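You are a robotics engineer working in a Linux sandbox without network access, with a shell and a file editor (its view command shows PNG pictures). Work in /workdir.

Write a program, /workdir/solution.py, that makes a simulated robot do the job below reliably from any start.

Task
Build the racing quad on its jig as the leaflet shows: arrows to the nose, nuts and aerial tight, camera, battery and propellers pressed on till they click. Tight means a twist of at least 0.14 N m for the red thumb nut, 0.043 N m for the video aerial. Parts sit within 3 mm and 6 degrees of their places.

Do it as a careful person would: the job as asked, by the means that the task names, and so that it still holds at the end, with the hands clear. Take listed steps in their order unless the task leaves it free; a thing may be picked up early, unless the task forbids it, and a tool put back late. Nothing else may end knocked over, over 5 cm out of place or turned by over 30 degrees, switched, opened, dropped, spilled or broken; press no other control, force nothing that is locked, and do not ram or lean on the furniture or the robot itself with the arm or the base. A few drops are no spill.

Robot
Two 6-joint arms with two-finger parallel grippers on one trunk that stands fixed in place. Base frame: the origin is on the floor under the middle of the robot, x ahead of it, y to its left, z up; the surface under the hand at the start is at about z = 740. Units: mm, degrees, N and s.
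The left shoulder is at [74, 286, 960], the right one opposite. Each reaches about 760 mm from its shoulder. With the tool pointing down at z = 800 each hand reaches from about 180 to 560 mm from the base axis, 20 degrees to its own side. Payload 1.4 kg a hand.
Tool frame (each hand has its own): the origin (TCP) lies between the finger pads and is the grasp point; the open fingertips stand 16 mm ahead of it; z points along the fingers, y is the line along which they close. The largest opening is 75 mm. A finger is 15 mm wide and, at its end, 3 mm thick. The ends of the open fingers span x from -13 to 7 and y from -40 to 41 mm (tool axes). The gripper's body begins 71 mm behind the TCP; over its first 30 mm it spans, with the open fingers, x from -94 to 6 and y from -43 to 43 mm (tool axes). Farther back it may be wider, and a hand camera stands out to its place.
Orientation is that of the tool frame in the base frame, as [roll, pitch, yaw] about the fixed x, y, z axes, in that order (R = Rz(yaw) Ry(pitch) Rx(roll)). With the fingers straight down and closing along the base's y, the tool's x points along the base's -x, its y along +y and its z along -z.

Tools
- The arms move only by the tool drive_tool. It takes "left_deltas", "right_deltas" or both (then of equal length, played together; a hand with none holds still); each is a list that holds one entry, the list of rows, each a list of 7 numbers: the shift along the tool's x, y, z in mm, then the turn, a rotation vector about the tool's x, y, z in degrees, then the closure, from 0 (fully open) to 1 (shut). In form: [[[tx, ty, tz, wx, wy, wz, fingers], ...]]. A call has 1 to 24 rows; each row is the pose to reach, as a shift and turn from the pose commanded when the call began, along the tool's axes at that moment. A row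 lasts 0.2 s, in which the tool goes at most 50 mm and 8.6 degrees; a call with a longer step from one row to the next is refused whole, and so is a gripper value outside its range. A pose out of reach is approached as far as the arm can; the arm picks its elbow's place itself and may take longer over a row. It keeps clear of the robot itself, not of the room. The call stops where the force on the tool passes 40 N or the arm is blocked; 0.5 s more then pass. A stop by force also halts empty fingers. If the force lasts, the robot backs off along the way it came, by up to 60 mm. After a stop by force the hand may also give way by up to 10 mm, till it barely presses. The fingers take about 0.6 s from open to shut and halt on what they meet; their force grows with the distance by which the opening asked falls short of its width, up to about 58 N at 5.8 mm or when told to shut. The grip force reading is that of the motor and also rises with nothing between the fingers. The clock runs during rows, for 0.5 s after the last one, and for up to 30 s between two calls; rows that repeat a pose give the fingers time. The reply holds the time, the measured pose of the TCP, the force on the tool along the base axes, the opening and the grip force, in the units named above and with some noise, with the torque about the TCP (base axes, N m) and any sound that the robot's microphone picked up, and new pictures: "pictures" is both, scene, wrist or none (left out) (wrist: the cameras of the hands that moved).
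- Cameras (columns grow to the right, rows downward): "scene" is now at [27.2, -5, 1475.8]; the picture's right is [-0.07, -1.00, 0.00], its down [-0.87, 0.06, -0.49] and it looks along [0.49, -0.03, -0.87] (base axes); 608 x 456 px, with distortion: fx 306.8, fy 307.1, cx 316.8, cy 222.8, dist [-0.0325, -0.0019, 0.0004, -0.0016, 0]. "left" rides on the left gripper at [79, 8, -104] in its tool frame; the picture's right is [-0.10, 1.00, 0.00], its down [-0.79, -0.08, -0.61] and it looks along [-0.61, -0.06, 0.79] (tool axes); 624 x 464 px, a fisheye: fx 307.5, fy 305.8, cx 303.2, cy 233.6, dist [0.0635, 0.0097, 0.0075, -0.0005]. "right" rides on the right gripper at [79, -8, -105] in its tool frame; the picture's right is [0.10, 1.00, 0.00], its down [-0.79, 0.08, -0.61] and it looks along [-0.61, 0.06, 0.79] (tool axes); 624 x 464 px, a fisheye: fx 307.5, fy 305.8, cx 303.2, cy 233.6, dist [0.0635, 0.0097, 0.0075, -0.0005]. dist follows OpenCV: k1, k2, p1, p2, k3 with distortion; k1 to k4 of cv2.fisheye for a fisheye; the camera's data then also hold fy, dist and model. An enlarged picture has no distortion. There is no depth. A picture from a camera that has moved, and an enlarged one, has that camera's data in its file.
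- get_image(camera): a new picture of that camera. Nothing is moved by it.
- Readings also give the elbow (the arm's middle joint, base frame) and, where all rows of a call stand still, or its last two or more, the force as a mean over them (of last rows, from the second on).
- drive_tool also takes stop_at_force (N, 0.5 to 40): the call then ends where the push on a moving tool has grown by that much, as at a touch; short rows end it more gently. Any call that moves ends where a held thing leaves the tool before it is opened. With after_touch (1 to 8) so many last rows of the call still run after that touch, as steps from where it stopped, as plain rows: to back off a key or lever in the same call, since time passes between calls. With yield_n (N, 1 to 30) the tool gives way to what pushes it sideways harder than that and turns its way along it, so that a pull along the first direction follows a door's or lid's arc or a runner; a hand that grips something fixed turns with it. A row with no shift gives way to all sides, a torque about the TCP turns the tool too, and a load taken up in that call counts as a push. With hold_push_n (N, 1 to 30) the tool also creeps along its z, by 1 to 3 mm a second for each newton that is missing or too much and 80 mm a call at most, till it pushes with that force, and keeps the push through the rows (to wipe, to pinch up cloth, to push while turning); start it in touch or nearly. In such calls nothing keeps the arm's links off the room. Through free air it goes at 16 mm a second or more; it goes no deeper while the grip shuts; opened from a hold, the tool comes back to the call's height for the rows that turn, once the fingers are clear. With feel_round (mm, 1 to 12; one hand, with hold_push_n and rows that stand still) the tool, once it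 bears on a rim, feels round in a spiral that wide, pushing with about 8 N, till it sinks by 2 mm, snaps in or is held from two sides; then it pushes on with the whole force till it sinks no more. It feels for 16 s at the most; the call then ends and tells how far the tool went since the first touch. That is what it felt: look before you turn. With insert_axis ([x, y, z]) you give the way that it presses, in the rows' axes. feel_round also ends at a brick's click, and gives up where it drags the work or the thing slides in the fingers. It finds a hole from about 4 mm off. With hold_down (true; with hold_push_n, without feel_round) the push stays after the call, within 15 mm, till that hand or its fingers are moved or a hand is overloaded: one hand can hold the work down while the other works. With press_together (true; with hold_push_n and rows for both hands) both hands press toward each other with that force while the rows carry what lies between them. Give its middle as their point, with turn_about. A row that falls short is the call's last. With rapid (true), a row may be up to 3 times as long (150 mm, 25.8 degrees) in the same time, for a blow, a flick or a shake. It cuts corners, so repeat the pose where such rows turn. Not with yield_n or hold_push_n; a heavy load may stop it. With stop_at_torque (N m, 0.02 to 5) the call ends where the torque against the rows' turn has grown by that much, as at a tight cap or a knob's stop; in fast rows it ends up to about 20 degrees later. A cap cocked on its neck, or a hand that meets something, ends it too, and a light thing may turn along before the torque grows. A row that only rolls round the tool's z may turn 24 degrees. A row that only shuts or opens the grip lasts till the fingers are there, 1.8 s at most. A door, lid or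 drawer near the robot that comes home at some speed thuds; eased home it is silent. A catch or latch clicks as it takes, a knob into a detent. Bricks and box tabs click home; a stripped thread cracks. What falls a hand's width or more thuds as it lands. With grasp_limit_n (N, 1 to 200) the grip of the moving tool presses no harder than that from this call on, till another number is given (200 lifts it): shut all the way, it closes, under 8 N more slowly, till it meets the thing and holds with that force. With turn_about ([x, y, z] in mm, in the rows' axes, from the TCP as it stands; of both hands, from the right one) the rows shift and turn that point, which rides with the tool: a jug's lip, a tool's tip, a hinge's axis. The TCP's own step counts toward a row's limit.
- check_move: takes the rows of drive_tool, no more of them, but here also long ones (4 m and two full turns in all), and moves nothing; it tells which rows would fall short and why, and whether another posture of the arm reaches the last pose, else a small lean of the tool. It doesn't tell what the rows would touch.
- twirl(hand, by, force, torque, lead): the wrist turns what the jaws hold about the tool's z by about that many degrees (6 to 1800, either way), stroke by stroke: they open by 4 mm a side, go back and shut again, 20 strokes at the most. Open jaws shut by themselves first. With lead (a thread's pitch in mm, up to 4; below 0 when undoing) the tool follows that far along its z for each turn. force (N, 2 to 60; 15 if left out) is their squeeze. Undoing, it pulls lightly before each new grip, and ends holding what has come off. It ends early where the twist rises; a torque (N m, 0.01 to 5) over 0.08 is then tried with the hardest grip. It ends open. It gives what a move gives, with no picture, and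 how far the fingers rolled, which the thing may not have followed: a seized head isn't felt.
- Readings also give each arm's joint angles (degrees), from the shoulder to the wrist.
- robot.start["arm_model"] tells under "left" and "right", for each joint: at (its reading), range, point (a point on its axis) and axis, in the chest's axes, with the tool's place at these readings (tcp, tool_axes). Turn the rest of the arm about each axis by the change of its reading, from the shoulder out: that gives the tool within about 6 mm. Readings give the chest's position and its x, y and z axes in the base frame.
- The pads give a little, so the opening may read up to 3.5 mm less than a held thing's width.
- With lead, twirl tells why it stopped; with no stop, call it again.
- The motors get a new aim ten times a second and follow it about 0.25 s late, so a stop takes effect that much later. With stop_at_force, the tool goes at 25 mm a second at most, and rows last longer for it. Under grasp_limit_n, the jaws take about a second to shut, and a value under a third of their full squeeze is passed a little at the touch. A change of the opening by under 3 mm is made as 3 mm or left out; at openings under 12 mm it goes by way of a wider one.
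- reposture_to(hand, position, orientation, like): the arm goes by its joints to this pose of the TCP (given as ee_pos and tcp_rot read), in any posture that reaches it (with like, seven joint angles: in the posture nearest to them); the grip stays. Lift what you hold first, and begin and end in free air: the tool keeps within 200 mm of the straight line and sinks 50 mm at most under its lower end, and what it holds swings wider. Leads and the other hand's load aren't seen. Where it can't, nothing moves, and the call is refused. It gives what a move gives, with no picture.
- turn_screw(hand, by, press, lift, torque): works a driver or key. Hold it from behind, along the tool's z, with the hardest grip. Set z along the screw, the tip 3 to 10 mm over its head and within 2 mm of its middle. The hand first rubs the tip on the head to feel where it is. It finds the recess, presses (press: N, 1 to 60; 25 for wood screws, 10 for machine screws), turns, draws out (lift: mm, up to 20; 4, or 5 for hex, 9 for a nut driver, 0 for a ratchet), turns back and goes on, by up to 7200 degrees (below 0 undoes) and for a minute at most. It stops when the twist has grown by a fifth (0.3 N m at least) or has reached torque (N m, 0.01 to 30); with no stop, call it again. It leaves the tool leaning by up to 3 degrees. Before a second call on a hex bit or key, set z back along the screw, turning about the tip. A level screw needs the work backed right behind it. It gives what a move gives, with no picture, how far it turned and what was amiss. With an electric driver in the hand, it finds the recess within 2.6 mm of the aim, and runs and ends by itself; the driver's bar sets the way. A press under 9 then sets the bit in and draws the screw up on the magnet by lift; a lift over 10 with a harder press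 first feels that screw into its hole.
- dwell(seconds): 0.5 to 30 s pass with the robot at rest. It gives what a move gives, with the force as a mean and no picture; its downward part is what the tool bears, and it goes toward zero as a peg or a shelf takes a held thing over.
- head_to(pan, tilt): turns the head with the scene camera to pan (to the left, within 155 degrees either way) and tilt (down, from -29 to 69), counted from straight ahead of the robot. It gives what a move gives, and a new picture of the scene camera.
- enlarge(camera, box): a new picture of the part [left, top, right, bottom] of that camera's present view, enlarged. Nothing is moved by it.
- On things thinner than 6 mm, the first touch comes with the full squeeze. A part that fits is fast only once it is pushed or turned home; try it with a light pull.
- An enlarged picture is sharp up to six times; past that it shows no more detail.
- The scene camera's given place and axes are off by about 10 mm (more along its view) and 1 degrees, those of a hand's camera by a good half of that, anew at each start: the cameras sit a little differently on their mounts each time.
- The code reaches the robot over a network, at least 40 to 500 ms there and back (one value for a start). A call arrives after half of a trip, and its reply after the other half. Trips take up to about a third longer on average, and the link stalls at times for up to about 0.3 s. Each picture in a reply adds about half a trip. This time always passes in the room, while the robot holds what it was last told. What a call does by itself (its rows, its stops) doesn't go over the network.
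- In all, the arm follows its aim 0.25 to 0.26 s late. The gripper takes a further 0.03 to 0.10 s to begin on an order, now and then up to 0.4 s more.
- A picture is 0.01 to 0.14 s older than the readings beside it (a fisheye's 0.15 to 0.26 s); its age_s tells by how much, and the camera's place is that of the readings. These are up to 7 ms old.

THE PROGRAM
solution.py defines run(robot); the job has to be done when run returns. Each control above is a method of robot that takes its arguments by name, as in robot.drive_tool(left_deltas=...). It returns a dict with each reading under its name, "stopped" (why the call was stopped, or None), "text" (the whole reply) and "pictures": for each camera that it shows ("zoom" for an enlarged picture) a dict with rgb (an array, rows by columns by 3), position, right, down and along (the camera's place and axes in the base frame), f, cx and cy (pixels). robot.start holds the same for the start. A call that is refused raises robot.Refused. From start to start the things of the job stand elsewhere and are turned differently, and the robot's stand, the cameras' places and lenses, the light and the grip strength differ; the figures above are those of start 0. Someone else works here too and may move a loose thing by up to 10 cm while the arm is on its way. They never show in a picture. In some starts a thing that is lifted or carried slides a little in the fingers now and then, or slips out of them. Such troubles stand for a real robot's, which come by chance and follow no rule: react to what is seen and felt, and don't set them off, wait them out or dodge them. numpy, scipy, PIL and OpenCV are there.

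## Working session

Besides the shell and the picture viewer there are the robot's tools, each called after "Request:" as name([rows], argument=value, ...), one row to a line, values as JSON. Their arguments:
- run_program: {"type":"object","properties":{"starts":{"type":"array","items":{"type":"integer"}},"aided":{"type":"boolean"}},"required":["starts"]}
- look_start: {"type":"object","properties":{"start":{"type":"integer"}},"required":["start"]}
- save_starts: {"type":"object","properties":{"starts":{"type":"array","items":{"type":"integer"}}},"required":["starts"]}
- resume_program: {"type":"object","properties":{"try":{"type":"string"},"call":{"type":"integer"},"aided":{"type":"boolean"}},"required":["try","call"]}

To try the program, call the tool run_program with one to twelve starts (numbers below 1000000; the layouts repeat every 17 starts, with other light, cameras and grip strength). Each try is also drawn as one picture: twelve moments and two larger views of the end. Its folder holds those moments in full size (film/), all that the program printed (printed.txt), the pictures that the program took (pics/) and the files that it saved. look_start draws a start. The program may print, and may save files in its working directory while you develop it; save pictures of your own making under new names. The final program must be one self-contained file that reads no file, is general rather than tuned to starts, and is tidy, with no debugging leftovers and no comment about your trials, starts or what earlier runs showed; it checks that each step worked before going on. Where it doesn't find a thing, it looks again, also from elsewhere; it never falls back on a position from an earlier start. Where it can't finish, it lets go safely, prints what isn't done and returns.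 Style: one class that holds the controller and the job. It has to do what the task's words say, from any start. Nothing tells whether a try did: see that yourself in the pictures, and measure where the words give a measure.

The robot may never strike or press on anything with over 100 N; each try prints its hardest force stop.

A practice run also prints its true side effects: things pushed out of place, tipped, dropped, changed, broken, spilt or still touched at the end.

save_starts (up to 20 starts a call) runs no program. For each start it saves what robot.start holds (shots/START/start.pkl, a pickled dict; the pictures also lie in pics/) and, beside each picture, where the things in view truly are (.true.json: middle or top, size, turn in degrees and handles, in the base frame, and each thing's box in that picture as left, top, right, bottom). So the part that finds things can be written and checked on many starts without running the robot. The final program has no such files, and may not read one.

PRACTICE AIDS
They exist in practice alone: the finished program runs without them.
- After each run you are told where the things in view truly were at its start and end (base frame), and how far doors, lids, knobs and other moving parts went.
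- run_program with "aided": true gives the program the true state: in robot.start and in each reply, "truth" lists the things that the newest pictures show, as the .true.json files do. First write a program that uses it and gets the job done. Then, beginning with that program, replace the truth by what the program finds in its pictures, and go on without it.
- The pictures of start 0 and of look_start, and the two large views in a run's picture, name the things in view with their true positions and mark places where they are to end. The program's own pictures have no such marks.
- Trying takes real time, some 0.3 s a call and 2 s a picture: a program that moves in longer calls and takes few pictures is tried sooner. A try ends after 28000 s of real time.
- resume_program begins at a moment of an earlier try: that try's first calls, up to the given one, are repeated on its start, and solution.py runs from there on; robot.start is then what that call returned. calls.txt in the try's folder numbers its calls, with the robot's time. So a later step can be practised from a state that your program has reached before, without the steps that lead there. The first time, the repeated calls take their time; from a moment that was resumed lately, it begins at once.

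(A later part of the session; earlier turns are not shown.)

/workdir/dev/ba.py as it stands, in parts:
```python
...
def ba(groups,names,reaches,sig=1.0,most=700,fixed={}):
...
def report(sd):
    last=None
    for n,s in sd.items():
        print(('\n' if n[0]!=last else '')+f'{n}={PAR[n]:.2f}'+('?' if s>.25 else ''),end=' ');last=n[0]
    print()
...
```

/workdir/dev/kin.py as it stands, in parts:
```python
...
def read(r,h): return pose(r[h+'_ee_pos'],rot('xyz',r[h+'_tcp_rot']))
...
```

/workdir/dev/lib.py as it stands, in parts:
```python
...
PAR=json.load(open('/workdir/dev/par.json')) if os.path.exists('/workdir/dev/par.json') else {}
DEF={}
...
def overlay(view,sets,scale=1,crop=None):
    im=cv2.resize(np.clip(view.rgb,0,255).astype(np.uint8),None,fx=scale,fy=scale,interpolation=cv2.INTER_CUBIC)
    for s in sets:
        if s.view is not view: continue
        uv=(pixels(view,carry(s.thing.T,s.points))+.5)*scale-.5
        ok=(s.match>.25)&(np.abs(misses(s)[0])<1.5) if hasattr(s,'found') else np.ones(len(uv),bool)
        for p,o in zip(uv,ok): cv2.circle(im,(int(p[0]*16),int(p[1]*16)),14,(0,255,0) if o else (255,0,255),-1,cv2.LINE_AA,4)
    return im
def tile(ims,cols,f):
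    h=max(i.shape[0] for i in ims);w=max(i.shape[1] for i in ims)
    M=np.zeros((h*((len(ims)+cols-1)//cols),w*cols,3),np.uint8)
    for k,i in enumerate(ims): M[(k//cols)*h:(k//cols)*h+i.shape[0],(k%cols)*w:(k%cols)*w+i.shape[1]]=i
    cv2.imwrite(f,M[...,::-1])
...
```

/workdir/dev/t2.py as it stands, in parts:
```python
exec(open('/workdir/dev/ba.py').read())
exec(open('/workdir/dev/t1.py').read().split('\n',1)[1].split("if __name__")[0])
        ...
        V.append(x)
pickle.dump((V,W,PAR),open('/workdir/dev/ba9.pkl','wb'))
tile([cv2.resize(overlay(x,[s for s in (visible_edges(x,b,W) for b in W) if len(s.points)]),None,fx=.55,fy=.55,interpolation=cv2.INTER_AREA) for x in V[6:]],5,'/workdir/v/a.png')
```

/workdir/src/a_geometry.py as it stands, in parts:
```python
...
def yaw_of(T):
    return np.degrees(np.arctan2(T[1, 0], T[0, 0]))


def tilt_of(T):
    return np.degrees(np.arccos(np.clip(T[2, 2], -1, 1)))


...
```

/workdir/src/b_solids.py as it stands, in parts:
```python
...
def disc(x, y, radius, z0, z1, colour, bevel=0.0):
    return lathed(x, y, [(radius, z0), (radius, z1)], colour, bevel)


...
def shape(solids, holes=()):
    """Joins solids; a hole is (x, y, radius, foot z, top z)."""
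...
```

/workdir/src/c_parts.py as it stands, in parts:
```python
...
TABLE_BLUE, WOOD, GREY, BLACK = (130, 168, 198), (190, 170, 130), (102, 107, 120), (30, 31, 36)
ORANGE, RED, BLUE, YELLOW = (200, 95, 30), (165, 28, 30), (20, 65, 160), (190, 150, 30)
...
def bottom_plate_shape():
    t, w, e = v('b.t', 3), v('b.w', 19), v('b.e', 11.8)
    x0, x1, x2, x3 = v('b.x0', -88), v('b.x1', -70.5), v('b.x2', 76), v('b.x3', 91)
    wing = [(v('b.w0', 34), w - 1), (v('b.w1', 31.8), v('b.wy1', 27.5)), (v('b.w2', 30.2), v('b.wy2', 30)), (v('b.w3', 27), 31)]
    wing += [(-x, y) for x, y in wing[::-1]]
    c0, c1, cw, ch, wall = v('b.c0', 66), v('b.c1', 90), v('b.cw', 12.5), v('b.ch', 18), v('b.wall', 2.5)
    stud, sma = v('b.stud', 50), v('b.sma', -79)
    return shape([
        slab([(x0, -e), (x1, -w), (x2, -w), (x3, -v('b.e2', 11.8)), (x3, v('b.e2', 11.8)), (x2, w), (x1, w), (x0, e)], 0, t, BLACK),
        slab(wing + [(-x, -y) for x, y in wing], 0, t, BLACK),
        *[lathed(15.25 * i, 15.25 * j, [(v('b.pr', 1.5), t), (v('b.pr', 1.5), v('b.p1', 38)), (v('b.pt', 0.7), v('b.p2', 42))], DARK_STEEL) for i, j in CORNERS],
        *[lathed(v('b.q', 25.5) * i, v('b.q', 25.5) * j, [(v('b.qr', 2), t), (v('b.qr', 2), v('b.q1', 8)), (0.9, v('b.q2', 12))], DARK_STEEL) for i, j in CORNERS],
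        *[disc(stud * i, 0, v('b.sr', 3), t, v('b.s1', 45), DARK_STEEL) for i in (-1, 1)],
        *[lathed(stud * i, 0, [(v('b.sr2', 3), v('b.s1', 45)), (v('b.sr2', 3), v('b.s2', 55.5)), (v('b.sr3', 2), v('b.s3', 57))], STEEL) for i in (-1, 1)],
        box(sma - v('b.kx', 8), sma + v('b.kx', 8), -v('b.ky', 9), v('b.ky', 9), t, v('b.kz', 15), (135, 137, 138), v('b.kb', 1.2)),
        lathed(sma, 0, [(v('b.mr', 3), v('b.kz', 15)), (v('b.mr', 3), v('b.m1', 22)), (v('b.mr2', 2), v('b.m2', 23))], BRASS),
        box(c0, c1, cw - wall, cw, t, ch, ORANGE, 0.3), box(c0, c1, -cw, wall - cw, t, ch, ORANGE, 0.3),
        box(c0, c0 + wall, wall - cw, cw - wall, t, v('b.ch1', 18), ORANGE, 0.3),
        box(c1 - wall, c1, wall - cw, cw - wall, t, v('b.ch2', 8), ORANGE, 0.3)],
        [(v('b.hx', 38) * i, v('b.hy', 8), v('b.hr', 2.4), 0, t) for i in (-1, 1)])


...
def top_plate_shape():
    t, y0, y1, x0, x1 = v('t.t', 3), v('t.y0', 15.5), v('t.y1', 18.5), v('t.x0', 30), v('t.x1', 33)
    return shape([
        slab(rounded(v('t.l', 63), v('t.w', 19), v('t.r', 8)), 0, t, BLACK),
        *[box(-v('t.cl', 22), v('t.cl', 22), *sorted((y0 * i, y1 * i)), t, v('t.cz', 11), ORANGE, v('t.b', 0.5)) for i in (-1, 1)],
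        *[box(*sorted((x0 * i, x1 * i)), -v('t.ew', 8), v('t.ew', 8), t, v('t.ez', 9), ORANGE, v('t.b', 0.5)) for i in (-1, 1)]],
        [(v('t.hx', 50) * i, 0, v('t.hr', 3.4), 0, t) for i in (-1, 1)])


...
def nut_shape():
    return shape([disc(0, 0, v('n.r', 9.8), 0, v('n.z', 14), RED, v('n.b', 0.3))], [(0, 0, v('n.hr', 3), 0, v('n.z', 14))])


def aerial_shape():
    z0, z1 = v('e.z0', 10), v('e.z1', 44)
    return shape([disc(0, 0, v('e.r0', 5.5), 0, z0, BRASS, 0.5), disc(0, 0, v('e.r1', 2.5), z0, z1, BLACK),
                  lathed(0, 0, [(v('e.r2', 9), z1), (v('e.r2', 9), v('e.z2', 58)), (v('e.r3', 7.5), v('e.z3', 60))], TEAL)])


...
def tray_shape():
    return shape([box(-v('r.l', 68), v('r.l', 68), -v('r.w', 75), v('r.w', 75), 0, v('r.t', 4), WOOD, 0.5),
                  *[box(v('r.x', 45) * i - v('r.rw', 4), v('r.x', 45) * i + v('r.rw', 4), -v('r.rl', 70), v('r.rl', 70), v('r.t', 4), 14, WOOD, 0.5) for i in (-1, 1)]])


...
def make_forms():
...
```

View /workdir/v/a.png

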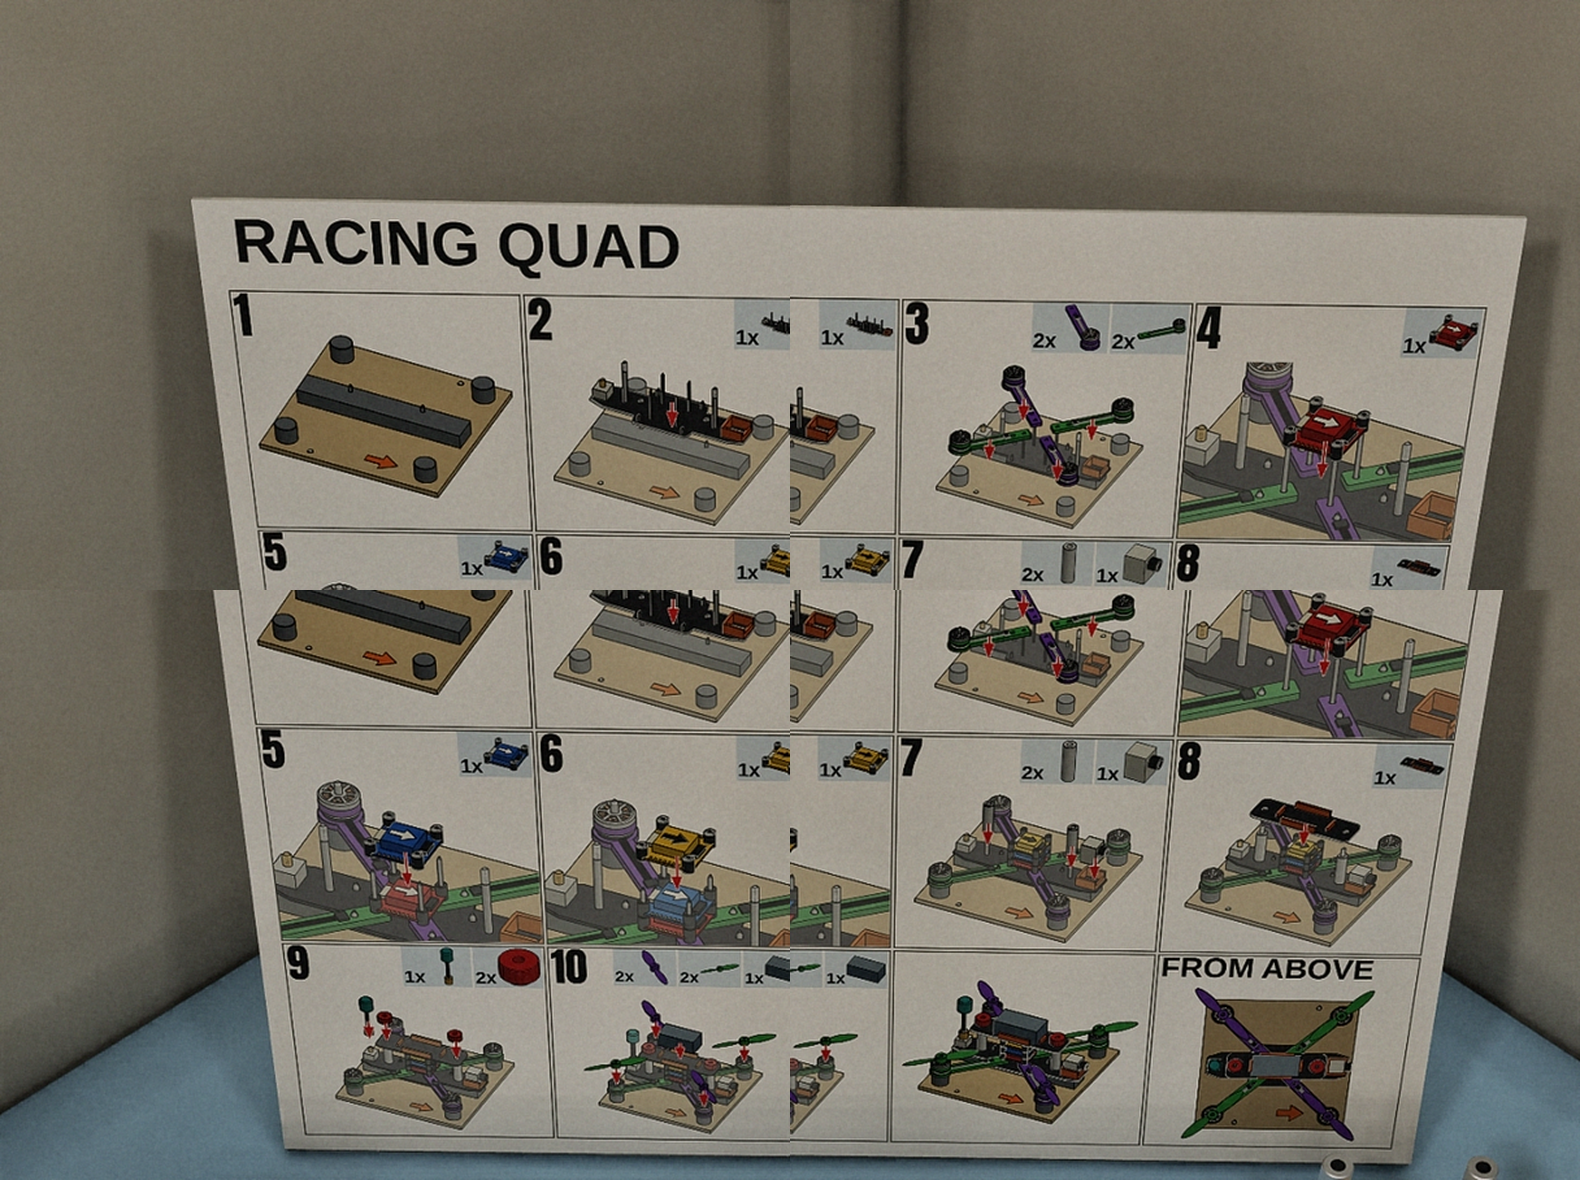

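```bash
cd /workdir; python - <<'E'
import json,glob
seen={}
for f in sorted(glob.glob('shots/*/pics/000_scene.true.json')):
    for t in json.load(open(f))['things']:
        seen.setdefault(t['name'],set()).add(tuple(t['size']))
for k,v in seen.items(): print(k,v)
E
python - <<'E'
import re
p='/workdir/src/c_parts.py';s=open(p).read()
s=s.replace("""shape([disc(0, 0, v('n.r', 9.8), 0, v('n.z', 14), RED, v('n.b', 0.3))], [""","""shape([disc(0, 0, v('n.r0', 7.5), 0, v('n.z0', 3), BLACK), disc(0, 0, v('n.r', 9.8), v('n.z0', 3), v('n.z', 14), RED, v('n.b', 0.3))], [""")
s=s.replace("v('e.z1', 44)","v('e.z1', 50)").replace("v('e.z2', 58)","v('e.z2', 65)").replace("v('e.z3', 60)","v('e.z3', 67)")
s=s.replace("v('r.x', 45)","v('r.x', 41)").replace("v('t.hx', 50)","v('t.hx', 51.5)").replace("v('b.stud', 50)","v('b.stud', 51.5)")
open(p,'w').write(s)
E
cat > dev/t3.py <<'E'
exec(open('/workdir/dev/ba.py').read())
make_forms()
V,W,P=pickle.load(open('/workdir/dev/ba9.pkl','rb'))
for x in V[:6]:
    if hasattr(x,'link'): x.link=V[1]
PAR.clear()
names=[n for n in DEF if not n.endswith('b') and n not in ('j.b2','b.pt','b.sr3','b.mr2','a.st')]
t=time.time()
sets,sd=ba([(V,W)],[],[3,2])
sets,sd=ba([(V,W)],names,[4,3,2,1.5,1,.7,.5],sig=1.5)
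report(sd);print(time.time()-t)
for b in W: print(b.name,b.T[:3,3],yaw_of(b.T).round(1),tilt_of(b.T).round(1),end='; ')
pickle.dump((V,W,PAR),open('/workdir/dev/ba9b.pkl','wb'))
print([x.i for x in V[6:]])
tile([overlay(x,sets) for x in V[6:15]],3,'/workdir/v/a.png')
tile([overlay(x,sets) for x in V[15:]],4,'/workdir/v/b.png')
E
python dev/t3.py
```

```text
bottom plate {(179.0, 62.0, 57.0)}
green motor arm {(104.0, 28.0, 30.0)}
purple motor arm {(104.0, 28.0, 30.0)}
red speed controller board {(38.0, 38.0, 12.0)}
blue flight controller board {(38.0, 38.0, 12.0)}
yellow video transmitter board {(38.0, 38.0, 12.0)}
top plate {(126.0, 38.0, 11.0)}
spacer sleeve {(12.0, 12.0, 42.0)}
green push-on propeller {(102.0, 14.0, 10.0)}
purple push-on propeller {(102.0, 14.0, 10.0)}
red thumb nut {(20.0, 20.0, 14.0)}
reach 3 n 24096 med 0.706 in 0.752
reach 2 n 23563 med 0.658 in 0.789
reach 4 n 24798 med 0.291 in 0.848
reach 3 n 25444 med 0.248 in 0.871
reach 2 n 24965 med 0.223 in 0.892
reach 1.5 n 24896 med 0.219 in 0.898
reach 1 n 24680 med 0.208 in 0.905
reach 0.7 n 24696 med 0.207 in 0.906
reach 0.5 n 24595 med 0.204 in 0.908

j.h=94.96 j.t=5.94 j.top=21.89 j.m=74.02 j.bl=85.91 j.bw=13.98 j.r=10.96 j.ph=24.44 j.px=38.02 j.py=8.02 j.pin=7.61? j.a0=8.01 j.a1=25.01 j.a2=41.92? j.ay=-70.06 j.as=4.41 j.ah=12.31? j.sx=44.85 j.sy=84.48? j.sr=2.25 
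b.t=2.67 b.w=18.95 b.e=11.82 b.x0=-87.85 b.x1=-69.91? b.x2=74.98? b.x3=90.97? b.w0=34.07? b.w1=31.69? b.wy1=28.07? b.w2=30.22? b.wy2=30.33 b.w3=27.41? b.c0=64.50 b.c1=89.68? b.cw=12.83 b.ch=16.20? b.wall=2.78 b.stud=51.95 b.sma=-77.82 b.e2=13.84 b.pr=1.52 b.p1=38.09? b.p2=43.00 b.q=25.59 b.qr=1.83 b.q1=7.82? b.q2=11.60 b.sr=2.55 b.s1=44.64 b.sr2=2.55 b.s2=54.90? b.s3=56.27? b.kx=7.67 b.ky=8.81 b.kz=14.33 b.mr=2.90 b.m1=22.10? b.m2=23.35? b.ch1=15.91? b.ch2=8.17? b.hx=37.98 b.hy=8.01 b.hr=2.42 
t.t=2.12 t.y0=15.92 t.y1=19.04 t.x0=30.43 t.x1=33.55 t.l=62.89 t.w=18.91 t.r=7.86 t.cl=22.00 t.cz=10.97 t.ew=8.99 t.ez=7.08 t.hx=51.95 t.hr=2.97 
a.t=4.99 a.w=7.10 a.m=83.18 a.r=12.50 a.x0=-7.10 a.pad=13.68 a.r0=10.82 a.z0=8.80 a.z1=10.59 a.z2=15.94 a.z3=19.10? a.r3=12.53 a.z4=19.75 a.sr=2.37 a.s1=27.33? a.c0=18.99 a.c1=26.09? a.cw=4.05 a.cz=6.34 a.lw=2.26 a.lz=6.89 a.h0=1.71 a.hx=14.48 a.h1=2.20 
d.h=18.49 d.z0=0.63 d.z1=4.05 d.c=10.23 d.top=11.35 d.cx=10.60 d.r=3.52 d.gz=11.78 d.w0=-17.22 d.w1=-12.39 d.ww=6.02 d.wz=6.71 d.k0=12.23? d.k1=17.17 d.kw=6.00 d.kz=6.75 d.a0=-8.55 d.a1=-0.05 d.a2=8.72 d.as=2.30 d.ah=6.30 d.hr=1.86 
s.r=5.86 s.hr=2.75 
n.r0=9.02 n.z0=3.86 n.r=9.64 n.z=13.93 n.hr=2.78 
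e.z0=11.54? e.z1=50.64? e.r0=5.90 e.r1=2.71 e.r2=8.68 e.z2=65.06? e.r3=8.82 e.z3=67.23? 
c.r=5.77 c.l=9.50 c.lx=18.25 c.lz=17.97? c.w=9.68 c.z=26.45? 
y.l=29.72 y.w=15.59 y.z=25.88 
p.x1=22.08? p.w1=6.76 p.x2=38.70? p.w2=5.36 p.l=50.61 p.z0=-0.10 p.z1=6.65 p.r=6.92 p.z=9.69 p.hr=2.41 
r.l=67.60 r.w=74.91 r.t=3.91 r.x=40.59 r.rw=4.09 r.rl=69.81 
k.l=74.74 k.w=15.96 
35.85024166107178
jig [378.89  35.12 739.93] -90.0 0.0; bottom plate [ 241.94 -204.78  753.99] -90.0 0.0; top plate [ 326.89 -204.79  754.  ] -90.0 0.0; green arm [216.38 208.23 740.01] 88.9 0.0; green arm [296.05 158.51 740.04] 77.4 0.0; purple arm [268.34  -1.5  740.  ] 172.8 0.0; purple arm [400.93 195.05 740.05] 90.0 0.0; red board [ 392.51 -264.88  740.06] -58.4 0.0; blue board [ 325.22 -344.04  740.  ] 55.9 0.0; yellow board [198.69 -85.82 739.98] 31.0 0.0; sleeve [ 493.85 -134.83  746.  ] 0.0 0.0; sleeve [ 493.82 -189.9   745.99] 0.0 0.0; aerial [ 493.76 -244.68  746.01] -0.0 0.0; nut [ 265.02 -367.14  740.  ] -0.1 0.0; nut [ 420.36 -313.58  740.01] -0.0 0.0; green propeller [367.34 385.72 739.98] -94.7 0.0; green propeller [246.77 113.05 740.  ] 117.5 0.0; purple propeller [347.89 360.89 740.  ] -104.1 0.0; purple propeller [299.12 442.05 740.01] -162.7 0.0; battery [483.83 262.04 739.98] -86.6 0.0; camera [487.01 355.82 740.01] -86.3 0.0; tray [ 278.9  -202.55  739.98] -90.0 0.1; rack [ 493.53 -189.71  739.98] -90.1 0.0; [13, 17, 29, 33, 37, 41, 45, 49, 57, 61, 67, 71, 75, 79, 87, 91, 95, 99, 103, 107]
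```

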